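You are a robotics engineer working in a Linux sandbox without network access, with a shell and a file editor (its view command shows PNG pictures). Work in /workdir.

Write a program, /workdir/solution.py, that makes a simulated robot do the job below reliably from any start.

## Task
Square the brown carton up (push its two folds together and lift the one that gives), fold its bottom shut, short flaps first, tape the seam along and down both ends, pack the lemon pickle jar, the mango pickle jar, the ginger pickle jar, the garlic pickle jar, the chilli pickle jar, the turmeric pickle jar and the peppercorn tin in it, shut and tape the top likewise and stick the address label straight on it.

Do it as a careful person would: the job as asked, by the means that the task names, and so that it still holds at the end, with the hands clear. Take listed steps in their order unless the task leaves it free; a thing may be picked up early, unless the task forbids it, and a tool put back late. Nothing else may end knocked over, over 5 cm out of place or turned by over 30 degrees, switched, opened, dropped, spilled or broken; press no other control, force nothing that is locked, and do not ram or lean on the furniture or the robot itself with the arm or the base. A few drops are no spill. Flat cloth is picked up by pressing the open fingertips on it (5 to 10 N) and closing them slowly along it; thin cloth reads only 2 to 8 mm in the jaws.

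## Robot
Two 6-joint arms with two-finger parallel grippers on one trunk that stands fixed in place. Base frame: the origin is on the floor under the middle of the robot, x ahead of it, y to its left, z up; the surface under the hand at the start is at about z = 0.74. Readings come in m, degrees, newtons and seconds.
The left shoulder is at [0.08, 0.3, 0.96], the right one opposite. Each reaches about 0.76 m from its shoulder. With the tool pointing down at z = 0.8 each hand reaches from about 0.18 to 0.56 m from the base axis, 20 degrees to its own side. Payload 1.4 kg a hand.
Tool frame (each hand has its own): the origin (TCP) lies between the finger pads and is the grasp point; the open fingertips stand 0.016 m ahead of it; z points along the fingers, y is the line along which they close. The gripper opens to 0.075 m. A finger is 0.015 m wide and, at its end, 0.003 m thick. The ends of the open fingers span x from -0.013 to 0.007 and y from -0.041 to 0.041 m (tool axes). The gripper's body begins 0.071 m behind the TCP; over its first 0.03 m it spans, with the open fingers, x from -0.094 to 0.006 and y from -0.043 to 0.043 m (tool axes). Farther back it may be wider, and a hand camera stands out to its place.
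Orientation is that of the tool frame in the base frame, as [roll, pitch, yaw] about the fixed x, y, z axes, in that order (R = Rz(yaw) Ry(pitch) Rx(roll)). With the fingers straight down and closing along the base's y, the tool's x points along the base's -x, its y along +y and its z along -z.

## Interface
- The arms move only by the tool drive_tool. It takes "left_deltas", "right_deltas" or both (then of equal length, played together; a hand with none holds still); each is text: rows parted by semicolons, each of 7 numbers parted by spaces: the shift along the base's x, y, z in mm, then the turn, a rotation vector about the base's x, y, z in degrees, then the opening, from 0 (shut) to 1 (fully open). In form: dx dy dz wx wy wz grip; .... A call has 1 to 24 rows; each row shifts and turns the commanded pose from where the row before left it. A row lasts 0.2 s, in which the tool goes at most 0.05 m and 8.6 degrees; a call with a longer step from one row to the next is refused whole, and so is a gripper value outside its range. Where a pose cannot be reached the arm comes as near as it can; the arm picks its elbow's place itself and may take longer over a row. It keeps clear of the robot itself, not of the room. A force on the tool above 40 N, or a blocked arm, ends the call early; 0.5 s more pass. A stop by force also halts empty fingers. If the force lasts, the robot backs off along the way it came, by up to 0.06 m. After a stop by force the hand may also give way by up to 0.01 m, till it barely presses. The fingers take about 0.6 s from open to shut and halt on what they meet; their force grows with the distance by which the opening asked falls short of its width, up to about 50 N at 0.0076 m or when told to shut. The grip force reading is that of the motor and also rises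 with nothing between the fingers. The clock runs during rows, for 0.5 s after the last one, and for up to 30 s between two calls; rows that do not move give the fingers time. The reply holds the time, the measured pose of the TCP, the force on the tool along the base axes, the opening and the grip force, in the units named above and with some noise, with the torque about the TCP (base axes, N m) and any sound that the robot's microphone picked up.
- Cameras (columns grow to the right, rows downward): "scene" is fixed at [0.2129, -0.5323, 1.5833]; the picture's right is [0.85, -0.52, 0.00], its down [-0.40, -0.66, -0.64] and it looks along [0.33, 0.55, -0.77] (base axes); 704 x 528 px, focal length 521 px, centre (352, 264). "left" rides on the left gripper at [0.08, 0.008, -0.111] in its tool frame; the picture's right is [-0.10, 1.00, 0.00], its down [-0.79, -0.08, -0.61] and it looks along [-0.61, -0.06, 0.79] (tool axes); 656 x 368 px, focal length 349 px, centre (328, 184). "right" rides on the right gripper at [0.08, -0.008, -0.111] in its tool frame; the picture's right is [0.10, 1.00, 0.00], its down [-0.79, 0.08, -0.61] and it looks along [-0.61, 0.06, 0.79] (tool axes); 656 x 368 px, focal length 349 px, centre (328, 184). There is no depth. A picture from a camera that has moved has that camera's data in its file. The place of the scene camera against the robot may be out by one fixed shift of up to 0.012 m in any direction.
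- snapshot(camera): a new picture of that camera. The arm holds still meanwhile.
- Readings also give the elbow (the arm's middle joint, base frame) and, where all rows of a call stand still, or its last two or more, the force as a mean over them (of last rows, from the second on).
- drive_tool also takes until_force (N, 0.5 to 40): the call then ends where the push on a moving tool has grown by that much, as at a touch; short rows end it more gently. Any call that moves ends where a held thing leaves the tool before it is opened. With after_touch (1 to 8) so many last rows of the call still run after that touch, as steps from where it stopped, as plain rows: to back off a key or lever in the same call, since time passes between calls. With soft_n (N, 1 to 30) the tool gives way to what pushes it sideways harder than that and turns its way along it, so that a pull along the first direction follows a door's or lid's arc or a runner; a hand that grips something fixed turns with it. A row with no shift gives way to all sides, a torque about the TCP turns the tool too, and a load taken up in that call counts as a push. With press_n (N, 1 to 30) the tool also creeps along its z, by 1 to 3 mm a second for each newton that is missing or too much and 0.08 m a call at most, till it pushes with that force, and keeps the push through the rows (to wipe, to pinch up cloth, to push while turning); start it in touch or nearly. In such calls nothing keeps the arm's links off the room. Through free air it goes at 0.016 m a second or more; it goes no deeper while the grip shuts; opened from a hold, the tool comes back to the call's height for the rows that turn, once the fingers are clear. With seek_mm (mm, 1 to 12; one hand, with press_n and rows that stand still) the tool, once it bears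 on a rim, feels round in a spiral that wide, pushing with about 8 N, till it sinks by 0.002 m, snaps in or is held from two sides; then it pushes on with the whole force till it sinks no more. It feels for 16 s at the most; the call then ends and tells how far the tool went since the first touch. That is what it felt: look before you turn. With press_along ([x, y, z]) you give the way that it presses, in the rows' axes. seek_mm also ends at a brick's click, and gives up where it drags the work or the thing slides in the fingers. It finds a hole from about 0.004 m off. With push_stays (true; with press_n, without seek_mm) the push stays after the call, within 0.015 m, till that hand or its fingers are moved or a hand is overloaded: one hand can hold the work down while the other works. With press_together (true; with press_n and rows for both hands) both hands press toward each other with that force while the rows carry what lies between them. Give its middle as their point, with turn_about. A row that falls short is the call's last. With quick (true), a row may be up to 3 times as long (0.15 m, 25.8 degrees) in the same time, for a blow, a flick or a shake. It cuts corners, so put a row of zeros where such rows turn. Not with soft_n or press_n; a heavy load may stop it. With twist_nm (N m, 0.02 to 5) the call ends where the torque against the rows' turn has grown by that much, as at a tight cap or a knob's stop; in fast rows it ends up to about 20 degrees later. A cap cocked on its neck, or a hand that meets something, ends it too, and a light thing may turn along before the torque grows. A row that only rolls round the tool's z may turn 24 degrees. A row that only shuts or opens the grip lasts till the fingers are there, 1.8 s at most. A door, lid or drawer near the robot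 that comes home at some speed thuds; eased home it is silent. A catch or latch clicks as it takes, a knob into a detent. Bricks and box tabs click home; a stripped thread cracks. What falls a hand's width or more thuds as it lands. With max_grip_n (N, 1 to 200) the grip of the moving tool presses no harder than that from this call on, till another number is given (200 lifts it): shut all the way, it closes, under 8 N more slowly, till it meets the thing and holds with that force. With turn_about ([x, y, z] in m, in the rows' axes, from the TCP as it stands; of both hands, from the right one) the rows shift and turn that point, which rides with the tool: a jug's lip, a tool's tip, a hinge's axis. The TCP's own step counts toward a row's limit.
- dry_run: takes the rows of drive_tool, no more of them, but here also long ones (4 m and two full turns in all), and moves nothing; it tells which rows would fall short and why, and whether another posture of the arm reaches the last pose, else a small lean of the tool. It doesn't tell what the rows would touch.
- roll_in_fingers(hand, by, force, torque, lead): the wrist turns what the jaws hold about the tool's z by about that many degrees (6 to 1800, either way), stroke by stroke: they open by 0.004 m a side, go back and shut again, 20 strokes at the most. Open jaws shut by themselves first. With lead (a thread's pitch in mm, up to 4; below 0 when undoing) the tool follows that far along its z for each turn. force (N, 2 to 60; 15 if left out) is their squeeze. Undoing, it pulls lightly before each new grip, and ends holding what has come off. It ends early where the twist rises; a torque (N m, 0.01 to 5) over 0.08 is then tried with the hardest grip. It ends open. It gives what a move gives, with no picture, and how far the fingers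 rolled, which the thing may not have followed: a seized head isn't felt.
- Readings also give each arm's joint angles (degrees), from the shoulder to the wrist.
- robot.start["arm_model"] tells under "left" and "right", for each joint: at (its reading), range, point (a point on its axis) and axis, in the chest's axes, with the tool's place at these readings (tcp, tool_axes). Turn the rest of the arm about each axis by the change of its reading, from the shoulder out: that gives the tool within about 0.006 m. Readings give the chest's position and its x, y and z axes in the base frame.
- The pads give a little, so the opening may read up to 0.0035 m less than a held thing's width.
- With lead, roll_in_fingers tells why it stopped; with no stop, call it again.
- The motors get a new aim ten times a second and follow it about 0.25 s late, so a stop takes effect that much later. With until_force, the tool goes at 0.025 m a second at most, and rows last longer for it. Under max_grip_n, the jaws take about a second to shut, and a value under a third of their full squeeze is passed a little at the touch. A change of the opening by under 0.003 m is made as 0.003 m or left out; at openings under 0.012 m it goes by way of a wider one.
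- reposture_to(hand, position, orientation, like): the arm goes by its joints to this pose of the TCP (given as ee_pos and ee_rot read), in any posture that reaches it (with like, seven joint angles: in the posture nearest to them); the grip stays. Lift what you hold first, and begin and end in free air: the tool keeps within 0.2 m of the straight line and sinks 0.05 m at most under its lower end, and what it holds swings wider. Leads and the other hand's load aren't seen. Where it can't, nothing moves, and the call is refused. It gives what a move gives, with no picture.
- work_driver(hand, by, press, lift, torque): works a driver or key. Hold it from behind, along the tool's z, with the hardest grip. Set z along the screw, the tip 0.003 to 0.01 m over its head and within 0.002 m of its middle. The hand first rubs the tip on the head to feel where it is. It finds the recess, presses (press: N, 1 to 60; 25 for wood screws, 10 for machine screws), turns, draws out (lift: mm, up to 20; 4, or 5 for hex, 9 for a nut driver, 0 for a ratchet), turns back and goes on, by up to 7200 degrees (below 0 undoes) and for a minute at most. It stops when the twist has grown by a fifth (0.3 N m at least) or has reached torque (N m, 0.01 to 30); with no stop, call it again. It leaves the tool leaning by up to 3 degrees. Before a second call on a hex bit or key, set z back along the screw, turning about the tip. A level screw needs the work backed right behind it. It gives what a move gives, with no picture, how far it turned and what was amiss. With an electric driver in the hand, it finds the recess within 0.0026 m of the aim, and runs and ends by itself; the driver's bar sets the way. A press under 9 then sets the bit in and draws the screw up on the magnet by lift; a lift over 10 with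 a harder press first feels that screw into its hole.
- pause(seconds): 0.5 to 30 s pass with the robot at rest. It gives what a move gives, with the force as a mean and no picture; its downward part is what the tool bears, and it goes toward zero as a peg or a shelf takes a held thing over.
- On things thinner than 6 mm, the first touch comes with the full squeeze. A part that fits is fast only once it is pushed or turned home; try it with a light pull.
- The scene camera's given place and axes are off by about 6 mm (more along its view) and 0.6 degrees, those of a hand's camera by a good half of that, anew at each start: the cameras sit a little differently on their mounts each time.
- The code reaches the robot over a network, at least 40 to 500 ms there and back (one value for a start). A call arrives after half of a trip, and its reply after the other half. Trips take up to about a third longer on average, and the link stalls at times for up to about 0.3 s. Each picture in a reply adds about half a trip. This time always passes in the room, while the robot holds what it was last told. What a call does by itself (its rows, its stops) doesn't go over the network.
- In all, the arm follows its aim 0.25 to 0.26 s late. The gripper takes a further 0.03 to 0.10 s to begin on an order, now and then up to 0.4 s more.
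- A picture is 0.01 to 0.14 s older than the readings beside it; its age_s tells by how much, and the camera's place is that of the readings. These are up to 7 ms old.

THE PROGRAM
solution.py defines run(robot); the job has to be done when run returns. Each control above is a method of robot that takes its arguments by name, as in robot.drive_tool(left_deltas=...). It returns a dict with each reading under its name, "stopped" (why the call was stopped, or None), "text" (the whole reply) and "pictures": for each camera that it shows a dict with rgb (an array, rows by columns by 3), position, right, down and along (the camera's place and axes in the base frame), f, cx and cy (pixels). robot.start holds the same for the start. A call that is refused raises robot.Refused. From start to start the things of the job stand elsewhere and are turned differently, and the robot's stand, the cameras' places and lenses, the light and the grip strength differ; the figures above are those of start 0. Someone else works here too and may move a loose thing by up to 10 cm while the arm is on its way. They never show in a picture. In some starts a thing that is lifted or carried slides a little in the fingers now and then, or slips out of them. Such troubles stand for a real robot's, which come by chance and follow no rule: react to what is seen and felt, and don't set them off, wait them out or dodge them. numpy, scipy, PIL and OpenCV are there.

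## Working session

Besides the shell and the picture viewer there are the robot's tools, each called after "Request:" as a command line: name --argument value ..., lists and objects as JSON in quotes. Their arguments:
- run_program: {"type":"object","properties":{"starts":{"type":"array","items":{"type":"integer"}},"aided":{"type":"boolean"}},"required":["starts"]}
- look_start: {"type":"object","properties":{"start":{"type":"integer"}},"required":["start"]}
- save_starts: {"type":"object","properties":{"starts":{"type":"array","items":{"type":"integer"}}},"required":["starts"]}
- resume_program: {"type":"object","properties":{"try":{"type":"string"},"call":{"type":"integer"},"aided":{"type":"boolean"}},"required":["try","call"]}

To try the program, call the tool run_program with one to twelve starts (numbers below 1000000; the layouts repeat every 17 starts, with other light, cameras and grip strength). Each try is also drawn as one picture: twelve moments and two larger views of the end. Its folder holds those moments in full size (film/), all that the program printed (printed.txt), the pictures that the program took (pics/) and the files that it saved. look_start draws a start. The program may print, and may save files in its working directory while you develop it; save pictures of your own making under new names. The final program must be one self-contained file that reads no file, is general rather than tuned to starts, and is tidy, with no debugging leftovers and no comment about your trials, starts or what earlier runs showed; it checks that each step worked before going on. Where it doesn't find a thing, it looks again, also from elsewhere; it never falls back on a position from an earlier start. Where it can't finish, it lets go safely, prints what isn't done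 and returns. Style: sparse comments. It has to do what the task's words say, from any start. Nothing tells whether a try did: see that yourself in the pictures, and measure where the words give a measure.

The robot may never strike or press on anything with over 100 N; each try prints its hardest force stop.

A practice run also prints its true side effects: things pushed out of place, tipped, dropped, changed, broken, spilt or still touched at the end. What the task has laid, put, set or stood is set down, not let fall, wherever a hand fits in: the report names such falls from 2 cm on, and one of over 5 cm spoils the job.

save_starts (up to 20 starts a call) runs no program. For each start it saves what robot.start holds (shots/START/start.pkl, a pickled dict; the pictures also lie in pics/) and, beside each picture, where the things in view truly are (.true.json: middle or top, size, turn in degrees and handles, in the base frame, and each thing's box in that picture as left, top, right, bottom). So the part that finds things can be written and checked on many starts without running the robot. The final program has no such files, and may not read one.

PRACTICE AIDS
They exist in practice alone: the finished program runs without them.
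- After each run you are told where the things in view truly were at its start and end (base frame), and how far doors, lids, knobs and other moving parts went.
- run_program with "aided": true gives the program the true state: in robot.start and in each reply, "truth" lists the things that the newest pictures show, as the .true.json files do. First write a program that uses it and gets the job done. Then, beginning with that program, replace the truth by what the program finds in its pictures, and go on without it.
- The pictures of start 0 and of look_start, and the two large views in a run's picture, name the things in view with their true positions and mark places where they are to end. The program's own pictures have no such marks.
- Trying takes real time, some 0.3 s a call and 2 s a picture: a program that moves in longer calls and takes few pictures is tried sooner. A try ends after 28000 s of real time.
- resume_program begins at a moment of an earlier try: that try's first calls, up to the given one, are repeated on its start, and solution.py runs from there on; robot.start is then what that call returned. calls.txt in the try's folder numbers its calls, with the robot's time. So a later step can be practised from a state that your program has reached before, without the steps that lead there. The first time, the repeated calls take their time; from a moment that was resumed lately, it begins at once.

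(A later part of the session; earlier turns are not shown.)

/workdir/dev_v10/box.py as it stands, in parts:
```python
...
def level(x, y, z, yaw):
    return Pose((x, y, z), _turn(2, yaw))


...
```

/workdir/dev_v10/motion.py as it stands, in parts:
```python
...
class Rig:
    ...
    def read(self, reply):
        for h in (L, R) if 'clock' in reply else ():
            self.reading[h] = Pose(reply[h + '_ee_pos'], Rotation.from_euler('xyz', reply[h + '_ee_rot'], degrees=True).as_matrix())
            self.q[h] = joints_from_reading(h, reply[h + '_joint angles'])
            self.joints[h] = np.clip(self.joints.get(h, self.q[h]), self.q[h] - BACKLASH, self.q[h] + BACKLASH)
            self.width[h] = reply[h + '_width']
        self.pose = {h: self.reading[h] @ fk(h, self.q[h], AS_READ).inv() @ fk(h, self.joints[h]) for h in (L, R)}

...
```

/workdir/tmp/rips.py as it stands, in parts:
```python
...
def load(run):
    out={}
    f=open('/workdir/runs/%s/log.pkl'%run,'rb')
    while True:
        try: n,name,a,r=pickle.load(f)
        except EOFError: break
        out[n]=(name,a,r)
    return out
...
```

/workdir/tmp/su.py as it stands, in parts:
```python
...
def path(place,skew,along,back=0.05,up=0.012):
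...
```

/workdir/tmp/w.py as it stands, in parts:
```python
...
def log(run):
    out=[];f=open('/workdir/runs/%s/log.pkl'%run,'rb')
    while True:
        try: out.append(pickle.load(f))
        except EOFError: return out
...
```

```bash
cd /workdir; grep -v "roll \|arc \|miss " runs/106_start54/notes.txt | cut -c1-170 | head -130
```

```text
== 0 look the table over: call 0 t 0
#19 carton lying [366, 53] [123.   1.   0.] share 0.98 ERR [1, 0] -0.3 true [2.]
#19 gun [341, -388] 0 share 0.77 ERR [1, -1] 0.0
#19 label [663, -342] 0 share 0.77 ERR [-4, -2] 0.2
== 1 square the carton up: call 19 t 28
#22 lid lemon  lean 46 was [1, -3] now [7, -3]
#36 lid ginger lean 0 was [3, 1] now [3, 0]
#49 lid mango  lean 0 was [1, 2] now [2, 1]
#64 carton lying [370, 57] [122.   2.   0.] share 0.96 ERR [5, 4] -1.0 true [2.]
!! #75 stopped in row 4 (right hand): the arm was blocked; the commanded pose is now the measured one [262, 232, 214]
#87 carton lying [367, 56] [122.   1.   0.] share 0.97
#91 carton lying [372, 53] [122.   2.   0.] share 0.96 ERR [3, 3] 0.4 true [2.]
#123 carton lying [379, 50] [119.  87.   0.] share 0.96 ERR [0, 7] 0.1 true [90.]
== 2 stand it bottom up: call 123 t 196
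#127 flap 0.0027
#136 carton bottom up [434, -85] [133.   0.   0.  -1.  -1.  11.] share 0.95 ERR [6, 0] 0.4 true [ 1.  0.  0. nan]
== 3 lay the tape gun ready: call 136 t 222
#139 gun [339, -389] 0 share 0.93 ERR [-1, -2] 0.0
#142 handle 0.0219
#149 gun [368, -469] 52 share 0.93 ERR [-1, 0] 1.2
== 4 fold the short bottom flaps: call 149 t 241
#152 flap 0.0024
#157 pressed  moved [6, -1] [25.  0. -2. -4.]
#160 flap 0.0027
#165 pressed  moved [-1, 10] [25. 25. -1. -4.]
#169 carton bottom up [434, -72] [138.  25.  26.  -2.  -2.   6.] share 0.95 ERR [4, 2] -0.4 true [25. 25. -1. nan]
#176 carton bottom up [436, -75] [138.  90.  90.  -2.  -6.   0.] share 0.97
== 5 fold the long bottom flaps: call 176 t 292
#179 flap 0.0027
#190 carton bottom up [431, -74] [137.  90.  90.  -2.  49.   0.] share 0.97
#193 flap 0.0027
#204 carton bottom up [431, -73] [136.  90.  90.  49.  49.   0.] share 0.96
== 6 tape the bottom: call 204 t 353
#208 gun [368, -469] 52 share 0.89 ERR [-1, 0] 0.6
#211 handle 0.0219
#215 seat 0.0334 18.8
#219 hold [ 0.377 -0.025  0.921] moved [-2, -6] [92. 93. 90. 90.]
#238 view  moved [-1, -7] [92. 93. 90. 90.]
  [254] {'heard': 'snap'}
#269 carton bottom up [432, -74] [137.  90.  90.  90.  90.   0.] share 0.97 ERR [0, 4] 0.6 true [92. 93. 90. 90.]
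== 7 turn the carton over: call 269 t 474
#283 carton on end [439, -46] [146.   1.  -1.   0.   0.   0.] share 0.94 ERR [4, 8] -1.4 true [nan  1.  1. nan]
#286 flap 0.0027
#298 carton upright [469, -55] [147.   1.   0.   1.   2.   0.] share 0.95 ERR [2, 4] 1.0 true [ 1.  1.  0. nan]
== 8 pack the goods: call 298 t 529
#301 flap 0.0027
#308 carton upright [371, 48] [140.   1.   1.   0.   2.   0.] share 0.97 ERR [-1, 3] -2.1 true [ 0. nan  0.  1.]
#310 lid lemon  lean 35 was [12, 9] now [2, 0]
  [316] {'heard': 'thud'}
!! #316 stopped in row 4 (left hand): the held thing left the tool; the commanded pose is now the measured one [506, 173]
#328 carton upright [371, 48] [140.   1.   4.  -0.   2.   0.] share 0.96 ERR [-1, 3] -2.9 true [ 0. nan  0.  1.]
#344 lying lemon  merit 106 at [530, 454] lid 20 ERR [6, 4] -2 tilt 90
#364 lying lemon  merit 71 at [738, -112] lid -90 ERR [225, -545] 70 tilt 90
#367 lid pepper lean 36 was [2, 1] now [6, -3]
#394 lying lemon  merit 77 at [502, 428] lid 30 ERR [3, 1] 1 tilt 90
#414 lying lemon  merit 71 at [738, -112] lid -90 ERR [242, -529] 61 tilt 90
#417 lid turmer lean 0 was [3, 1] now [4, 2]
#444 lying lemon  merit 74 at [532, 360] lid 30 ERR [5, -2] 1 tilt 90
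#464 lying lemon  merit 70 at [738, -112] lid -90 ERR [231, -462] 60 tilt 90
#467 lid chilli lean 26 was [2, 0] now [7, -1]
#494 lying lemon  merit 74 at [738, -112] lid -90 ERR [231, -462] 60 tilt 90
#497 lid ginger lean 0 was [2, 4] now [4, 0]
#524 lying lemon  merit 103 at [510, 350] lid 30 ERR [2, 3] 1 tilt 90
#544 lying lemon  merit 90 at [494, 332] lid 20 ERR [4, -1] 3 tilt 90
#548 lid chilli lean 0 was [86, -23] now [1, 1]
#564 lying lemon  merit 101 at [492, 334] lid 20 ERR [2, 1] 3 tilt 90
#567 lid garlic lean 0 was [7, 1] now [3, -1]
!! #578 the lemon pickle jar cannot be stood up again [501, 142, 99]
#590 carton upright [371, 50] [140.   2.   5.  -0.   2.   0.] share 0.97 ERR [-1, 5] -2.5 true [ 0. nan  0.  1.]
#593 lid lemon  lean 35 was [2, 1] now None
#609 lying lemon  merit 131 at [492, 334] lid 20 ERR [2, 1] 3 tilt 90
#612 lid mango  lean 0 was [0, 1] now [3, 0]
#639 lying lemon  merit 129 at [492, 334] lid 20 ERR [2, 1] 3 tilt 90
#642 lid garlic lean 0 was [3, 1] now [3, 0]
#669 lying lemon  merit 133 at [492, 334] lid 20 ERR [2, 1] 3 tilt 90
#672 lid ginger lean 0 was [2, 3] now [4, 0]
#699 lying lemon  merit 132 at [492, 334] lid 20 ERR [2, 1] 3 tilt 90
#727 lying lemon  merit 249 at [512, 242] lid 90 ERR [0, 0] -5 tilt 90
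#744 lid lemon  lean 35 was [-1, -1] now [3, 0]
#755 stow lemon pickle jar 0.7507 -0.081 0
#761 carton upright [391, 44] [137.   1.   5.  -0.   2.   0.] share 0.96 ERR [1, 3] -1.1 true [ 0. nan  0.  1.]
#763 lid mango  lean 0 was [-1, 0] now [3, 1]
#775 stow mango pickle jar 0.7507 0.081 0
#781 carton upright [393, 45] [139.   1.   5.  -0.   3.   0.] share 0.95 ERR [3, 4] 0.4 true [ 0. nan  0.  1.]
#783 lid ginger lean 0 was [-2, 0] now [2, -1]
#794 stow ginger pickle jar 0.7513 -0.047 0.051
#800 carton upright [392, 45] [138.   1.   5.  -0.   4.   0.] share 0.95 ERR [2, 4] 0.1 true [ 0. nan  0.  1.]
#802 lid garlic lean 0 was [3, 1] now [4, 1]
#814 stow garlic pickle jar 0.7497 -0.047 -0.051
#820 carton upright [391, 46] [139.   1.   5.  -0.   4.   0.] share 0.93 ERR [1, 5] 0.4 true [ 0. nan  0.  1.]
#822 lid chilli lean 0 was [1, 1] now [1, 0]
#832 stow chilli pickle jar 0.751 0.045 0.051
#838 carton upright [392, 45] [138.   1.   5.  -0.   4.   0.] share 0.93 ERR [2, 4] -0.0 true [ 0. nan  0.  1.]
#841 lid turmer lean 0 was [28, -23] now None
#857 lying turmer merit 72 at [738, -112] lid -90 ERR [271, -575] -35 tilt 90
!! #857 there is no room to take the turmeric pickle jar [506, 166, 157, 18, 98, 135]
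#869 carton upright [392, 46] [138.   2.   5.  -0.   4.   0.] share 0.93 ERR [2, 5] -0.0 true [ 0. nan  0.  1.]
!! #869 there is no room to take the turmeric pickle jar [501, 150, 135]
#881 carton upright [391, 47] [138.   3.   7.   0.   4.   0.] share 0.93 ERR [1, 6] -0.3 true [ 0. nan  0.  1.]
!! #881 there is no room to take the turmeric pickle jar [501, 150, 135]
#893 carton upright [391, 46] [137.   3.   8.   0.   4.   0.] share 0.94 ERR [1, 5] -0.7 true [ 0. nan  0.  1.]
```

```bash
cd /workdir/tmp; cat w.py; cat > jt.py <<'EOF'
import sys,pickle,numpy as np
f=open('/workdir/runs/%s/log.pkl'%sys.argv[1],'rb'); last={}
while True:
    try: n,name,a,r=pickle.load(f)
    except EOFError: break
    for t in r.get('truth',[]):
        if 'pickle' in t['name'] or 'tin' in t['name'].split():
            c=np.array(t['centre']); k=t['name'][:6]
            if k not in last or np.linalg.norm(c-last[k])>0.008:
                print('#%d'%n,k,np.round(c*1000).astype(int),'tilt',t.get('tilt'),'yaw',t.get('yaw')); last[k]=c
EOF
python jt.py 106_start54 | head -60; grep -n "#31[0-9]\|#34[4-9]\|#35[0-2]" ../runs/106_start54/moves.txt
```

```text
import sys,glob,time,json,pickle,os,re
sys.path.insert(0,'/workdir/dev');sys.path.insert(0,'/workdir/tmp')
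from devtools import *
from PIL import Image,ImageDraw
from mont import mont
def log(run):
    out=[];f=open('/workdir/runs/%s/log.pkl'%run,'rb')
    while True:
        try: out.append(pickle.load(f))
        except EOFError: return out
def shot(path):
    path=path.replace('.png','');j=json.load(open(path+'.json'));j['rgb']=np.array(Image.open(path+'.png').convert('RGB'));return j
class Run:
    def __init__(s,run,state=None):
        s.run=run; s.log=log(run); st=sorted(glob.glob('/workdir/runs/%s/state_*.pkl'%run),key=os.path.getmtime)
        n,s.d,s.err=pickle.load(open(st[-1],'rb')); s.err={h:np.r_[e,0][:10] for h,e in s.err.items()}; ERROR.update(s.err)
        fs=sorted((f for f in glob.glob('/workdir/runs/%s/pics/*.png'%run) if '/000_' not in f),key=lambda f:int(f.split('/')[-1].split('_')[0])); s.snaps={}; last=None
        ns=[e for e in s.log if e[1]=='snapshot']; fs=fs[len(fs)-len(ns):] if len(fs)>len(ns) else fs; k=0
        for n,name,a,r in s.log:
            if 'clock' in r: last=r
            if name=='snapshot': s.snaps[n]=(fs[k],a['camera'],last,r); k+=1
    def view(s,n):
        ERROR.update(s.err); f,h,last,r=s.snaps[n]; p=shot(f); Q={x:joints_from_reading(x,last[x+'_joint angles']) for x in (L,R)}
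        c=View(h,p,Q.get(h),Q.get(h)); c.truth={t['name']:t for t in r.get('truth',[])}; c.rgb=p['rgb']; c.n=n; c.last=last
        if h!='scene': c.hide_fingers(last[h+'_width'])
        c.correct(ERROR.get(h),s.d['lenses'][h]); c.balance(s.d['casts'][h])
        for x in (L,R):
            if x!=h: c.hide(all_balls(x,fk(x,Q[x]),last[x+'_width']))
        return c
    def show(s,ns,cols=2,scale=0.7): mont([s.snaps[n][0] for n in ns],'/workdir/tmp/m.png',cols,scale)
if __name__=='__main__':
    r=Run(sorted(os.path.basename(d) for d in glob.glob('/workdir/runs/%s'%sys.argv[1]))[-1]); ks=sorted(r.snaps)
    ns=[min(ks,key=lambda k:abs(k-int(a))) for a in sys.argv[4:]]; print(ns); r.show(ns,int(sys.argv[2]),float(sys.argv[3]))
#1 lemon  [650 -12 775] tilt 0 yaw 153.0
#1 mango  [331 281 775] tilt 0 yaw -77.0
#1 ginger [423 238 775] tilt 0 yaw 60.0
#1 garlic [454 375 775] tilt 0 yaw 16.0
#1 chilli [622 294 775] tilt 0 yaw -133.0
#1 turmer [539 199 775] tilt 0 yaw 169.0
#1 pepper [650 205 766] tilt 0 yaw 170.0
#27 lemon  [640  -7 862] tilt 2 yaw 153.0
#28 lemon  [478 429 868] tilt 7 yaw -146.0
#29 lemon  [476 429 791] tilt 6 yaw -146.0
#30 lemon  [485 431 798] tilt 6 yaw -146.0
#31 lemon  [486 433 777] tilt 6 yaw -146.0
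#40 ginger [426 235 865] tilt 1 yaw 60.0
#41 ginger [511 296 865] tilt 0 yaw 70.0
#42 ginger [511 296 785] tilt 0 yaw 70.0
#44 ginger [514 298 775] tilt 0 yaw 70.0
#54 mango  [335 280 868] tilt 1 yaw -77.0
#55 mango  [376 400 870] tilt 0 yaw -57.0
#56 mango  [375 399 792] tilt 0 yaw -57.0
#58 mango  [374 399 775] tilt 0 yaw -57.0
#315 lemon  [484 430 864] tilt 1 yaw -145.0
#316 lemon  [524 450 765] tilt 90 yaw 112.0
#348 lemon  [513 433 765] tilt 90 yaw -70.0
#372 pepper [652 203 866] tilt 4 yaw 170.0
#373 pepper [490 436 861] tilt 1 yaw -89.0
#374 pepper [512 444 815] tilt 3 yaw -88.0
#375 pepper [519 450 813] tilt 10 yaw -87.0
#376 pepper [533 458 810] tilt 14 yaw -86.0
#377 lemon  [497 433 765] tilt 90 yaw -58.0
#377 pepper [502 514 761] tilt 89 yaw -162.0
#398 lemon  [496 417 765] tilt 90 yaw -61.0
#422 turmer [541 199 871] tilt 2 yaw 168.0
#423 turmer [488 441 870] tilt 1 yaw 123.0
#424 turmer [487 441 823] tilt 3 yaw 122.0
#427 lemon  [505 401 765] tilt 90 yaw -62.0
#427 turmer [490 444 807] tilt 34 yaw 115.0
#428 lemon  [516 382 765] tilt 90 yaw 119.0
#428 turmer [469 465 765] tilt 90 yaw 35.0
#428 pepper [516 518 761] tilt 89 yaw 43.0
#429 lemon  [527 362 765] tilt 90 yaw 119.0
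#448 lemon  [507 350 765] tilt 90 yaw 120.0
#472 chilli [626 291 874] tilt 1 yaw -133.0
#473 chilli [406 300 870] tilt 1 yaw -132.0
#474 chilli [405 300 792] tilt 1 yaw -132.0
#476 chilli [413 300 775] tilt 0 yaw -132.0
#502 ginger [520 293 876] tilt 2 yaw 71.0
#503 ginger [492 216 868] tilt 0 yaw 60.0
#504 ginger [493 216 787] tilt 0 yaw 60.0
#506 ginger [492 217 775] tilt 0 yaw 60.0
#528 lemon  [490 333 765] tilt 90 yaw 107.0
#546 chilli [344 319 775] tilt 0 yaw -133.0
#547 chilli [329 323 775] tilt 0 yaw -133.0
#572 garlic [453 374 866] tilt 0 yaw 17.0
#573 garlic [411 239 866] tilt 1 yaw 72.0
#574 garlic [410 239 787] tilt 1 yaw 72.0
#576 garlic [412 239 775] tilt 0 yaw 72.0
#617 mango  [380 400 866] tilt 1 yaw -57.0
#618 mango  [317 440 871] tilt 0 yaw -61.0
#619 mango  [315 439 789] tilt 1 yaw -61.0
#621 mango  [316 440 775] tilt 0 yaw -61.0
219:#311 l tip[489, 432, 834] miss[1, 1, 1] F[6, 3, -1] w75
220:#312 l tip[489, 432, 833] miss[2, 2, 3] F[-1, 0, -1] w75
221:#313 l tip[495, 434, 792] miss[2, 2, 1] F[-2, -2, 1] w75
222:#314 l tip[494, 434, 791] miss[2, 2, 2] F[-2, 0, 2] w46
223:#315 l tip[495, 434, 881] miss[7, 3, 11] F[1, 0, -3] w46
224:#316 l tip[516, 342, 960] miss[0, 0, 0] F[-2, 0, -2] w8
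234:#345 l tip[536, 467, 826] miss[3, 1, 1] F[-9, -3, -1] w26
235:#346 l tip[537, 468, 826] miss[2, 0, 1] F[-4, -1, 1] w26
236:#347 l tip[538, 468, 826] miss[3, 0, 2] F[-6, -1, -1] w26
237:#348 l tip[516, 434, 826] miss[1, -1, 2] F[2, 1, -2] w26
238:#349 r tip[409, -393, 1090] miss[1, 2, 0] F[0, -1, 0] w0 l tip[403, 351, 1013] miss[1, 0, 2] F[5, 0, 2] w26
239:#352 r tip[409, -393, 1090] miss[1, 2, 1] F[1, 0, 0] w0 l tip[308, 103, 1065] miss[1, -2, 2] F[0, -3, 1] w26
```

```bash
cd /workdir; sed -n '/^def lying/,/^def [a-k]/p' dev/sight.py; grep -n "^def \|^class " dev/sight.py; ls runs/106_start54/pics | sed -n '150,200p' | grep png | tr '\n' ' '
```

```text
def lying_merits(view, image, middles, yaw, size):
    """How well the rims and sides of a lying jar, and its smooth lid, show at each of some neighbouring places."""
    half, radius, lid, neck = size
    axis, middle = heading(yaw), middles.mean(0)
    eye = view.pose.p - middle
    side = unit(np.cross(axis, eye))
    around = np.array([math.cos(a) * side + math.sin(a) * np.cross(axis, side) for a in np.radians(range(0, 360, 15))])
    marks = [(along * axis + way * (lid if along > neck else radius), axis, 1) for way in (side, -side)
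             for along in np.arange(0.006 - half, half, 0.005) if not neck - 0.012 < along < neck]
    rims = [(half, lid, 1, 1, 1), (neck, lid, 1, 0, 1), (neck - 0.002, lid - 0.002, 1, 0, 1), (0.001 - half, radius - 0.001, 1, -1, 1)]
    smooth = [((half + neck) / 2, lid, 1, 0, -1), (half, 0.013, 0, 1, -1), (-0.85 * neck, radius, 1, 0, -1)]
    for along, r, wall, face, weight in rims + smooth:
        seen = around[(wall * around @ eye > r) | (face * axis @ eye > half)]
        marks += [(along * axis + r * out, way, weight) for out, way in zip(seen, np.cross(axis, seen))]
    points, ways, weights = (np.array(part) for part in zip(*marks))
    run = view.project(middle + points + 0.001 * ways) - view.project(middle + points)
    c, s = (run / (np.linalg.norm(run, axis=1, keepdims=True) + 1e-9)).T
    *products, usable = np.moveaxis(sample(image, view.project(middles[:, None] + points)), -1, 0)
    return ((edge_across(*products, -s, c, 0.08) - 0.3) * (usable > 0.99)) @ weights


def lying(views, size, area):
    """The merit and the frame (z toward the lid, x down) of what looks most like a jar on its side."""
    images = [np.dstack([*contrast(view.log), view.usable]) for view in views]
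    grid, busy, count = plane(*area, TABLE + size[1], 0.004), 0, 0.5
    for view, image in zip(views, images):
        xx, _, yy, usable = np.moveaxis(sample(image, view.project(grid)), -1, 0)
        busy = busy + cv2.GaussianBlur(np.minimum(np.sqrt(xx + yy), 0.05) * usable, (0, 0), 3)
        count = count + cv2.GaussianBlur(usable, (0, 0), 3)
    peaks = busy / count * (busy / count == ndimage.maximum_filter(busy / count, 13))
    fits = []
    for peak, yaw in itertools.product(grid.reshape(-1, 3)[np.argsort(-peaks.ravel())[:6]], range(0, 360, 10)):
        middles = peak + plane(-0.024, 0.025, -0.024, 0.025, 0, 0.002).reshape(-1, 3)
        merits = sum(lying_merits(view, image, middles, yaw, size) for view, image in zip(views, images))
        fits.append((merits.max(), Pose(middles[merits.argmax()], tool_axes(heading(yaw), -Z))))
    return max(fits, key=lambda fit: fit[0])


def silhouette(view, solids, shrink=1):
    """The pixels that convex pieces, each given by its corners, would cover."""
    mask = np.zeros((len(view.usable) // shrink, view.usable.shape[1] // shrink), np.uint8)
    for corners in solids:
        if ((corners - view.pose.p) @ view.pose.r[:, 2]).min() > 0.01:
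            uv = np.clip((view.project(corners) + 0.5) / shrink - 0.5, -3000, 3000)
            cv2.fillConvexPoly(mask, cv2.convexHull(np.round(uv * 16).astype(np.int32)), 1, cv2.LINE_8, 4)
    return mask


def outline_match(view, quads, reach):
    """Pairs the outline of flat pieces with the carton's edge in the picture; returns a function giving the misses in pixels."""
    mask, corners = silhouette(view, quads), view.project(quads)
    pieces, weights, normals = [], [], []
    for k, i in np.ndindex(len(quads), 4):
        along = corners[k, i - 1] - corners[k, i]
        normal = vec(along[1], -along[0]) / (np.linalg.norm(along) + 1e-9)
        for t in np.linspace(0, 1, 2 + int(np.linalg.norm(quads[k, i - 1] - quads[k, i]) / 0.015))[1:-1]:
            pieces.append(k)
            weights.append(np.eye(4)[i] * t + np.eye(4)[i - 1] * (1 - t))
            normals.append(normal * np.sign(normal @ (corners[k, i] - corners[k].mean(0))))
    pieces, weights, normals = np.array(pieces), np.array(weights), np.array(normals)
    uv = view.project(np.einsum('ni,nij->nj', weights, quads[pieces]))
    offsets = np.arange(-reach - 5, reach + 5.1, 0.5)
    at = uv[:, None] + normals[:, None] * offsets[:, None]
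    fall = -7.5 * ndimage.gaussian_filter1d(sample(view.tan, at), 3, axis=1, order=1)
    fall *= (ndimage.minimum_filter1d(sample(view.usable, at), 9, axis=1) > 0.99) & (np.abs(offsets) <= reach)
    best = np.arange(len(uv)), (fall * np.exp(-0.5 * (offsets / reach) ** 2)).argmax(1)
    keep = (fall[best] > 0.45) & (sample(mask, uv + 2 * normals) == 0)
    pieces, weights, normals, uv = pieces[keep], weights[keep], normals[keep], at[best][keep]
    return lambda moved: ((view.project(np.einsum('ni,nij->nj', weights, moved[pieces])) - uv) * normals).sum(1)


def cover(views, shade, model, starts, steps, spread, shrink=2, holes=0):
6:def sample(image, uv):
14:def plane(x0, x1, y0, y1, z, step):
19:def ramp(value, low, high):
23:class View:
87:def contrast(image):
93:def edge_across(xx, xy, yy, c, s, full):
98:def discs(view, z, radius, area, least=0.5):
117:def rim_of(view, middle, radius):
141:def lying_merits(view, image, middles, yaw, size):
162:def lying(views, size, area):
179:def silhouette(view, solids, shrink=1):
189:def outline_match(view, quads, reach):
212:def cover(views, shade, model, starts, steps, spread, shrink=2, holes=0):
314_left.png 315_right.png 316_scene.png 330_left.png 331_right.png 332_scene.png 340_left.png 341_right.png 342_scene.png 344_left.png 351_left.png 352_right.png 353_scene.png 360_left.png 361_right.png 362_scene.png 364_left.png 365_scene.png 367_left.png 368_scene.png 371_left.png 372_scene.png 374_left.png 375_scene.png 377_left.png 378_scene.png 
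```

```bash
cd /workdir/tmp; python w.py 106_start54 3 0.75 350 351 353 356 359 362 363 364 343
```

```text
[350, 351, 353, 357, 358, 361, 363, 364, 343]
```

View /workdir/tmp/m.png

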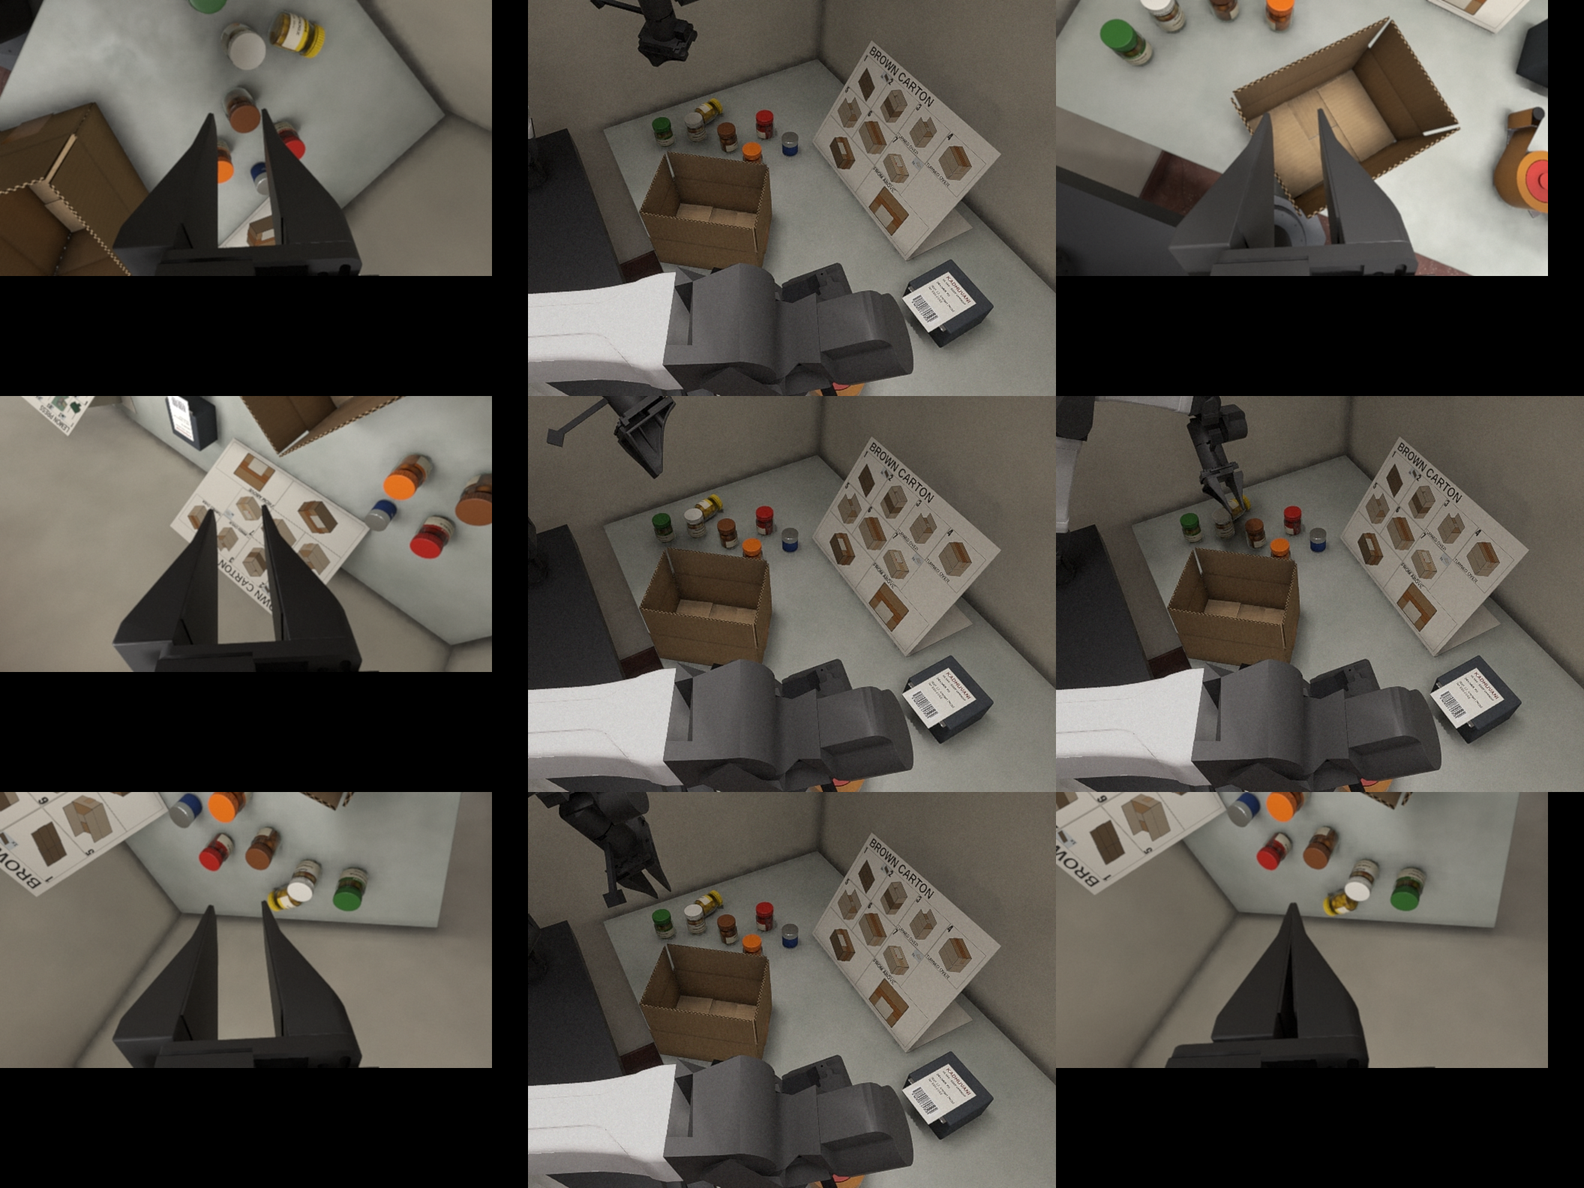

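```bash
cd /workdir/runs; for s in 48:650:668 67:620:640 60:640:660; do IFS=: read n a b <<< "$s"; echo "== $n"; awk -v a=$a -v b=$b '{k=substr($1,2)+0; if(k>=a&&k<=b)print}' 106_start$n/moves.txt | cut -c1-150; awk -v a=$a '{k=substr($1,2)+0; if(k>=a)print}' 106_start$n/notes.txt | cut -c1-170; done; cat ../tmp/lg.py; sed -n '/^def viewing/,/^def /p' ../dev/*.py
```

```text
== 48
#650 r tip[516, -349, 868] miss[1, -1, 2] F[3, 0, -2] w0
#651 r tip[516, -349, 929] miss[1, 0, 0] F[-2, 2, -2] w0
#655 r tip[381, -49, 927] miss[1, 2, 1] F[-1, -7, 0] w0
#656 r tip[390, -56, 912] miss[1, 1, 1] F[0, -2, 1] w0
#657 r tip[390, -55, 911] miss[2, 1, 3] F[-2, -4, -1] w0
#658 r tip[382, -46, 852] miss[-3, 4, -5] F[-1, -8, 3] w0
#659 r tip[380, -44, 854] miss[-1, 3, -1] F[1, 5, -1] w15
#660 r tip[327, 2, 911] miss[0, 0, 0] F[0, 0, -1] w15
#664 l tip[263, 297, 1101] miss[0, 1, -4] F[0, 0, -3] w0 r tip[327, 3, 911] miss[0, 0, 0] F[0, 0, 1] w15
#665 l tip[263, 297, 1101] miss[0, 2, -5] F[0, -1, -2] w30 r tip[327, 3, 911] miss[0, -1, 0] F[0, 1, 1] w30
#666 l tip[244, 298, 1121] miss[-2, 1, -4] F[0, 1, -2] w30 r tip[305, 15, 1000] miss[-2, 1, 5] F[0, -4, -2] w30
#653 label up  moved [-1, -3] [90. 90. 90. 90.] label [-268, 135, 64] yaw 59 tilt 41
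#672 stuck [  0.44   -0.056 136.92    0.009   0.03    1.5  ] 0.8267 0.9587
#676 stuck [  0.441  -0.058 137.12    0.012   0.029   0.   ] 0.8277 0.9586
#686 stuck [  0.442  -0.058 137.04    0.01    0.03    1.62 ] 0.8276 0.9608
== 67
#623 r tip[382, -51, 927] miss[0, 5, 1] F[-2, -6, -1] w0
#624 r tip[388, -56, 912] miss[2, 2, 1] F[0, -2, 0] w0
#625 r tip[391, -55, 914] miss[2, 3, 0] F[-3, -8, 0] w0
#626 r tip[381, -44, 852] miss[-1, 4, -5] F[1, 0, 1] w0
#627 r tip[380, -44, 856] miss[0, 5, -3] F[2, 4, 0] w15
#628 r tip[328, 4, 919] miss[-1, 2, -1] F[0, 5, -1] w15
#631 l tip[264, 296, 1092] miss[0, 0, 0] F[1, -1, 0] w0 r tip[417, -342, 1035] miss[0, 0, 0] F[-2, 0, -2] w0
#635 l tip[264, 296, 1092] miss[0, 0, 0] F[1, 0, 1] w0 r tip[417, -342, 1035] miss[0, 0, 0] F[-2, 1, -1] w0
#636 l tip[264, 296, 1092] miss[0, 0, 0] F[1, 0, 1] w30 r tip[416, -342, 1035] miss[1, 0, 0] F[-2, 0, -2] w30
#637 l tip[244, 296, 1111] miss[-2, 0, 1] F[1, 1, -3] w30 r tip[407, -350, 1066] miss[-2, -1, -2] F[-1, 2, -3] w30
#640 l tip[263, 297, 1088] miss[0, 1, 2] F[-1, -1, 2] w0 r tip[409, -392, 1088] miss[1, 0, 2] F[2, 0, 2] w0
#621 label up  moved [3, -1] [90. 90. 90. 90.] label [-263, 107, 60] yaw 43 tilt 43
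#630 label down  moved [-10, 6] [90. 90. 90. 90.] label [34, 34, 3] yaw -3 tilt 2
#643 stuck [  0.429  -0.048 133.89    0.024   0.032   0.72 ] 0.8457 0.9589
#647 stuck [  0.428  -0.048 132.99    0.023   0.032  -0.63 ] 0.8457 0.9588
#657 stuck [  0.429  -0.049 133.34    0.025   0.034   0.3  ] 0.8503 0.9617
== 60
#642 r tip[522, -307, 930] miss[0, 2, 3] F[0, 0, 2] w0
#645 r tip[575, -316, 830] miss[2, -1, 5] F[4, 0, 0] w38
#646 r tip[573, -317, 809] miss[4, 0, 6] F[0, 1, 2] w38
#647 r tip[575, -317, 809] miss[4, 0, 11] F[0, 1, 0] w38
#648 r tip[579, -316, 821] miss[1, -1, 4] F[1, 0, -4] w38
#649 r tip[615, -315, 822] miss[0, -1, 2] F[-3, 0, 1] w38
#650 r tip[615, -317, 830] miss[0, 0, 0] F[1, 0, 1] w0
#654 l tip[261, 300, 1094] miss[1, 0, -1] F[0, -2, 0] w0 r tip[615, -316, 829] miss[0, -1, 1] F[0, 0, 1] w0
#655 l tip[261, 300, 1094] miss[1, 0, 0] F[0, 0, -1] w30 r tip[615, -316, 829] miss[0, -2, 1] F[0, 0, 1] w30
#656 l tip[240, 301, 1115] miss[0, -1, 0] F[0, -1, 0] w30 r tip[583, -318, 909] miss[8, 1, 18] F[-1, 0, -2] w30
#659 l tip[263, 296, 1088] miss[0, 2, 3] F[-1, -2, 2] w0 r tip[409, -391, 1092] miss[1, 0, -2] F[2, -2, 0] w0
#641 stuck [  0.452  -0.061 137.13   -0.021   0.085  12.   ] 0.9533 0.8471
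#644 label [650, -316] 1 share 0.76 ERR [0, -6] 1.0
#662 stuck [  0.452  -0.062 136.78   -0.212  -0.004  21.63 ] 0.9536 0.9575
#665 label [650, -315] 1 share 0.80 ERR [-1, -5] 1.4
#675 label up  moved [2, -5] [90. 90. 90. 90.] label [-214, 148, 60] yaw 42 tilt 41
#684 label down  moved [2, -5] [90. 90. 90. 90.] label [20, 31, 2] yaw -1 tilt 0
#688 stuck [  0.452  -0.062 137.53    0.026   0.029   0.   ] 0.8137 0.9395
#698 stuck [  0.452  -0.062 137.13    0.025   0.029   0.75 ] 0.8119 0.9392
import sys,pickle
from w import *
run=sys.argv[1]; want=[int(a) for a in sys.argv[2:]]
for n,name,a,r in log(run):
    if n in want:
        print('#',n,name,{k:(v if not isinstance(v,str) else v[:0]+'%d rows'%(v.count(';')+1)) for k,v in a.items()}); 
        print('   ',[l for l in r['text'].split('\n') if not re.match(r'(left|right|chest|clock)[_ :]',l) or 'joint' in l or 'elbow' in l])
def viewing(hand, eye, target, below):
    """The tool's pose that puts its camera at `eye`, looking at `target`, the picture's down toward `below`."""
    along = unit(np.asarray(target, float) - eye)
    d = unit(np.asarray(below, float) - along * np.dot(below, along))
    return Pose(eye, np.column_stack([np.cross(d, along), d, along])) @ camera_mount(hand).inv()
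import json,glob,math,numpy as np
def layout(s):
```

```bash
cd /workdir/runs; awk '{k=substr($1,2)+0; if(k>=663&&k<=674)print}' 106_start60/moves.txt | cut -c1-150; cd ../tmp; python lg.py 106_start60 649 650 | cut -c1-900; cat > lb.py <<'EOF'
import sys,glob; from w import *
for d in sys.argv[1:]:
    run=os.path.basename(d); lg=log(run); lab=None
    for i,(n,name,a,r) in enumerate(lg):
        for t in r.get('truth',[]):
            if t['name']=='address label' and lab is None: lab=t
    notes=open(d+'/notes.txt').read()
    if '== 12' not in notes: continue
    k=int(re.search(r'== 12.*call (\d+)',notes).group(1)); mv={int(l.split()[0][1:]):l for l in open(d+'/moves.txt')}
    fr=level(*lab['centre'],lab['yaw']+90)
    for n,name,a,r in lg:
        if n>k and 'max_grip_n' in a and 'right_deltas' in a:
            tp=lambda n: vec(*map(float,re.search(r'r tip\[(.*?)\]',mv[n]).group(1).split(',')))/1000
            print(run,n,'before',mm(fr.inv()@tp(n-1)),'after',mm(fr.inv()@tp(n)),r['right_ee_rot'],r['stopped'] and 'STOP', re.findall(r'#%d label .*'%max(int(x) for x in re.findall(r'#(\d+) label \[',notes) if int(x)<n),notes)[0][-22:])
EOF
python lb.py ../runs/106_* ../runs/104_*
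```

```text
#663 r tip[522, -307, 933] miss[0, -1, 0] F[1, 0, 1] w0
#666 r tip[576, -316, 834] miss[0, -1, 1] F[-1, 2, 2] w38
#667 r tip[574, -316, 811] miss[3, -1, 4] F[-1, 1, 3] w38
#668 r tip[577, -316, 812] miss[2, -2, 6] F[1, 0, 0] w38
#669 r tip[578, -316, 817] miss[0, -2, 3] F[2, 2, -1] w38
#670 r tip[612, -316, 820] miss[1, -1, 1] F[-2, -1, 2] w38
#671 r tip[614, -317, 823] miss[-1, -1, -2] F[-8, 1, 5] w0
#672 r tip[483, -322, 863] miss[1, 2, 2] F[3, 0, -2] w0
#673 r tip[483, -322, 926] miss[1, 2, 0] F[-1, 0, -4] w0
# 649 drive_tool {'right_deltas': '5 rows'}
    ['left_joint angles: [18.9, -45.6, 0.0, 111.9, 65.8, 102.2, -30.4]', 'left_elbow: [-0.099, 0.354, 1.145]', 'right_joint angles: [3.2, 40.2, 0.0, 114.2, -28.8, 90.5, -89.9]', 'right_elbow: [0.2499, -0.2891, 1.162]', "right joints allow a turn about the tool's z of: [210.0, -20.0]"]
# 650 drive_tool {'max_grip_n': 200, 'right_deltas': '1 rows'}
    ['left_joint angles: [18.8, -45.6, 0.0, 111.9, 65.8, 102.2, -30.4]', 'left_elbow: [-0.1001, 0.3537, 1.145]', 'right_joint angles: [3.6, 38.8, 0.0, 113.9, -27.1, 91.6, -89.9]', 'right_elbow: [0.2449, -0.288, 1.1661]', "right joints allow a turn about the tool's z of: [210.0, -20.0]", 'stops so far: 1, the hardest at 40 N', 'stopped in row 1 (right hand): the force on the tool passed its limit at 40 N (the readings are from after the stop); the commanded pose is now the measured one']
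106_start48 649 before [-39, -2, 8] after [-37, -1, 8] [-117.0, -3.2, -75.0] None  0.82 ERR [-1, -1] 0.2
106_start51 597 before [-41, -7, 2] after [-38, -8, 10] [-116.6, 3.3, -68.0] None e 0.88 ERR [0, -6] 0.2
106_start52 589 before [-42, -1, 9] after [-43, -1, 7] [-115.6, -2.7, -65.2] None e 0.76 ERR [-6, 1] 0.4
106_start58 816 before [-42, -1, 2] after [-41, 0, 5] [-114.4, -1.6, -71.0] None e 0.82 ERR [-3, 1] 0.1
106_start59 584 before [-36, -7, 5] after [-34, -7, 8] [-110.9, -1.1, -80.5] None e 0.84 ERR [1, -1] 0.8
106_start60 650 before [-35, -5, 7] after [-35, -7, 15] [-125.6, -0.9, -87.8] STOP e 0.76 ERR [0, -6] 1.0
106_start60 671 before [-38, -6, 5] after [-36, -7, 8] [-116.3, -0.5, -86.8] None  0.80 ERR [-1, -5] 1.4
106_start62 603 before [-43, -6, 1] after [-35, -6, 14] [-133.7, 1.4, -101.6] None 0.82 ERR [-6, -5] -0.1
106_start63 654 before [-33, -4, 6] after [-32, -5, 9] [-116.5, -2.2, -91.6] None e 0.78 ERR [3, -5] 0.8
106_start64 664 before [-39, -1, 3] after [-33, 1, 15] [-129.2, -2.2, -88.0] None  0.84 ERR [-3, -2] 1.6
106_start66 577 before [-43, -7, -1] after [-33, -2, 16] [-132.2, -0.5, -123.0] None  0.76 ERR [-5, -3] 0.2
106_start67 617 before [-35, -4, 3] after [-33, -4, 7] [-116.8, -1.3, -87.5] None e 0.84 ERR [0, -4] 0.1
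104_start11 687 before [-42, -3, 4] after [-40, -3, 6] [-119.0, 1.0, -101.6] None 0.84 ERR [-5, -3] -0.9
104_start13 745 before [-38, 0, 4] after [-37, 0, 4] [-115.5, -2.1, -89.6] None re 0.83 ERR [0, 0] 0.4
104_start15 585 before [-49, -11, -16] after [-43, -10, 4] [-115.1, -1.4, -125.0] None 0.72 ERR [-4, -1] -0.3
104_start2 584 before [-40, -2, 5] after [-40, -2, 7] [-117.9, 1.9, -92.4] None 0.77 ERR [-3, -2] -1.3
104_start3 632 before [-46, 2, 2] after [-43, 2, 6] [-112.6, 5.4, -93.3] None  0.84 ERR [-6, 1] -0.6
104_start4 630 before [-38, 0, 2] after [-34, 1, 8] [-114.3, 0.2, -98.7] None re 0.82 ERR [0, 0] 0.0
104_start5 664 before [-36, -6, 0] after [-33, -6, 7] [-118.2, -2.9, -116.7] None e 0.76 ERR [0, -6] 1.2
104_start5 711 before [-35, -5, 1] after [-35, -5, 0] [-119.7, -2.9, -115.6] None 8 ERR [258, -270] 15.5
104_start7 656 before [-46, 3, 1] after [-44, 2, 7] [-114.2, -2.0, -71.6] None  0.75 ERR [-7, 1] -0.1
104_start9 651 before [-40, -6, 1] after [-38, -6, 6] [-116.3, -0.5, -86.4] None  0.76 ERR [-1, -5] 1.7
```

```bash
cd /workdir/runs; for n in 60 63; do sed -n '/== 7/,/== 8/p' 106_start$n/notes.txt | cut -c1-150; done; awk '{k=substr($1,2)+0; if(k>=300&&k<=316)print}' 106_start60/moves.txt | cut -c1-170;  for d in 106_*; do sed -n '/== 7/,/== 8/p' $d/notes.txt | grep carton\ [ou] | cut -c1-100 | tr '\n' '|'; echo; done
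```

```text
== 7 turn the carton over: call 301 t 517
#315 carton bottom up [501, -89] [149.  90.  90.  91.  91.   0.] share 0.96 ERR [0, 5] -0.2 true [91. 92. 90. nan]
!! #315 the carton has not turned over [498]
#327 carton bottom up [501, -90] [149.  90.  90.  92.  91.   0.] share 0.96 ERR [1, 4] -0.5 true [91. 92. 90. nan]
#341 carton on end [434, -42] [147.   1.  -1.   1.   0.   0.] share 0.90 ERR [0, 7] -0.5 true [nan  1. nan nan]
#344 flap 0.0025
#356 carton upright [468, -49] [142.   1.   0.   0.   2.   0.] share 0.93 ERR [1, 3] -0.1 true [ 1.  1. -1. nan]
== 8 pack the goods: call 356 t 604
== 7 turn the carton over: call 272 t 403
#286 carton bottom up [456, -97] [172.  90.  90.  91.  91.   0.] share 0.97 ERR [-1, 4] 0.2 true [91. 92. 90. 90.]
!! #286 the carton has not turned over [498]
#298 carton bottom up [456, -97] [172.  90.  90.  92.  91.   0.] share 0.97 ERR [-1, 4] 0.6 true [91. 92. 90. 90.]
#312 carton on end [423, -38] [147.   0.   0.   1.   0.   0.] share 0.95 ERR [0, 8] 0.5 true [nan  1.  1. nan]
#315 flap 0.0025
#327 carton upright [468, -47] [142.   1.   1.   1.   2.   0.] share 0.96 ERR [0, 3] 0.4 true [ 1.  1. -0. nan]
== 8 pack the goods: call 327 t 473
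#302 l tip[442, 40, 917] miss[1, 3, 7] F[-3, 0, 0] w75 r tip[304, -80, 921] miss[0, 2, 3] F[0, 0, 2] w74
#303 l tip[425, 28, 920] miss[-4, -5, 3] F[-1, 3, -1] w75 r tip[319, -62, 910] miss[6, 5, 9] F[-4, -4, 2] w75
#304 l tip[423, 24, 922] miss[-32, -31, 21] F[15, 9, 1] w75 r tip[322, -61, 912] miss[30, 13, 49] F[-11, -10, -1] w75
#305 l tip[426, 20, 952] miss[-30, -27, 21] F[6, 7, 0] w75 r tip[329, -67, 931] miss[28, 15, 53] F[-8, -4, -4] w75
#306 l tip[454, -2, 1007] miss[-31, -25, 8] F[10, 8, 3] w75 r tip[361, -90, 966] miss[25, 16, 49] F[-10, -7, -3] w75
#307 l tip[494, -20, 1041] miss[-37, -25, 11] F[3, 9, -2] w75 r tip[411, -116, 1001] miss[16, 23, 44] F[-12, -9, -5] w75
#308 l tip[512, -26, 1018] miss[-45, -29, 1] F[0, 12, 3] w75 r tip[415, -114, 988] miss[25, 13, 27] F[-9, -9, 3] w75
#309 l tip[522, -27, 958] miss[-49, -34, 25] F[9, 8, -1] w75 r tip[417, -112, 954] miss[30, 9, 27] F[-6, -7, 2] w75
#310 l tip[534, 2, 960] miss[1, 1, 5] F[-7, 0, -2] w75 r tip[424, -145, 960] miss[1, -1, 2] F[6, 2, -1] w74
#311 l tip[533, 29, 976] miss[2, 1, 3] F[-12, -1, -1] w75 r tip[411, -170, 974] miss[1, 1, 3] F[-2, 2, -2] w74
#312 l tip[259, 299, 1089] miss[4, -1, 1] F[-1, 0, 2] w0 r tip[410, -392, 1090] miss[0, 0, 0] F[2, 0, 1] w0
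== 7 turn the carton over: call 253 t 454|#267 carton on end [639, -45] [185.   4.   0.   0.   0.   0.] share 0.83|#270 carton on end [650, -43] [196.   7.   0.   0.  -2.   0.] share 0.86 ERR [23, 18] 21.0 true [nan|#285 carton upright [438, -25] [141.   1.   1.   0.   1.   0.] share 0.96 ERR [1, 4] -1.0 true [ 0. |
== 7 turn the carton over: call 227 t 367|#241 carton on end [417, -35] [147.   2.  -1.   0.   0.   0.] share 0.93 ERR [-2, 4] 0.5 true [nan  |#256 carton upright [458, -57] [146.   1.   1.   1.   1.   0.] share 0.95 ERR [1, -2] -0.2 true [ 1.|
== 7 turn the carton over: call 254 t 443|#268 carton on end [420, -35] [147.   1.  -1.   0.  -1.   0.] share 0.88 ERR [-4, 9] 1.7 true [nan  |#283 carton upright [460, -46] [143.   1.   0.   0.   2.   0.] share 0.93 ERR [-2, 4] -0.8 true [ 1.|
== 7 turn the carton over: call 269 t 474|#283 carton on end [439, -46] [146.   1.  -1.   0.   0.   0.] share 0.94 ERR [4, 8] -1.4 true [nan  |#298 carton upright [469, -55] [147.   1.   0.   1.   2.   0.] share 0.95 ERR [2, 4] 1.0 true [ 1.  |
== 7 turn the carton over: call 483 t 759|#497 carton on end [420, -43] [148.   0.  -1.   0.   0.   0.] share 0.94 ERR [-3, 9] 0.0 true [nan  |#512 carton upright [456, -50] [144.   1.   0.   1.   1.   0.] share 0.96 ERR [-4, 3] 0.2 true [ 1. |
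== 7 turn the carton over: call 257 t 445|#271 carton on end [425, -44] [150.   1.  -1.   0.   0.   0.] share 0.95 ERR [-3, 7] 1.5 true [nan  |#286 carton upright [461, -54] [147.   1.   0.   1.   2.   0.] share 0.96 ERR [-3, 3] 1.7 true [ 1. |
== 7 turn the carton over: call 301 t 517|#341 carton on end [434, -42] [147.   1.  -1.   1.   0.   0.] share 0.90 ERR [0, 7] -0.5 true [nan  |#356 carton upright [468, -49] [142.   1.   0.   0.   2.   0.] share 0.93 ERR [1, 3] -0.1 true [ 1. |
== 7 turn the carton over: call 262 t 442|#276 carton on end [419, -39] [143.   0.   0.   0.   0.   0.] share 0.94 ERR [-3, 2] -0.1 true [nan |#292 carton upright [453, -50] [145.   1.   1.   1.   1.   0.] share 0.97 ERR [-2, 0] -0.4 true [ 1.|
== 7 turn the carton over: call 272 t 403|#312 carton on end [423, -38] [147.   0.   0.   1.   0.   0.] share 0.95 ERR [0, 8] 0.5 true [nan  1|#327 carton upright [468, -47] [142.   1.   1.   1.   2.   0.] share 0.96 ERR [0, 3] 0.4 true [ 1.  |
== 7 turn the carton over: call 308 t 503|#322 carton on end [423, -43] [148.   2.  -2.   0.  -1.   0.] share 0.92 ERR [-1, 5] 1.0 true [nan  |#337 carton upright [464, -53] [143.   1.   0.   1.   0.   0.] share 0.97 ERR [0, 0] 0.2 true [ 1.  |
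== 7 turn the carton over: call 242 t 395|#256 carton on end [429, -42] [145.   1.   0.   0.   1.   0.] share 0.94 ERR [0, 4] -0.3 true [nan  |#271 carton upright [459, -47] [144.   1.  -1.   2.   0.   0.] share 0.94 ERR [-2, 1] -0.2 true [ 1.|
== 7 turn the carton over: call 257 t 396|#271 carton on end [437, -52] [149.   1.   0.   0.   0.   0.] share 0.96 ERR [0, 6] -1.1 true [nan  |#286 carton upright [463, -48] [142.   1.   1.   1.   1.   0.] share 0.96 ERR [-2, 1] -0.4 true [ 1.|
```

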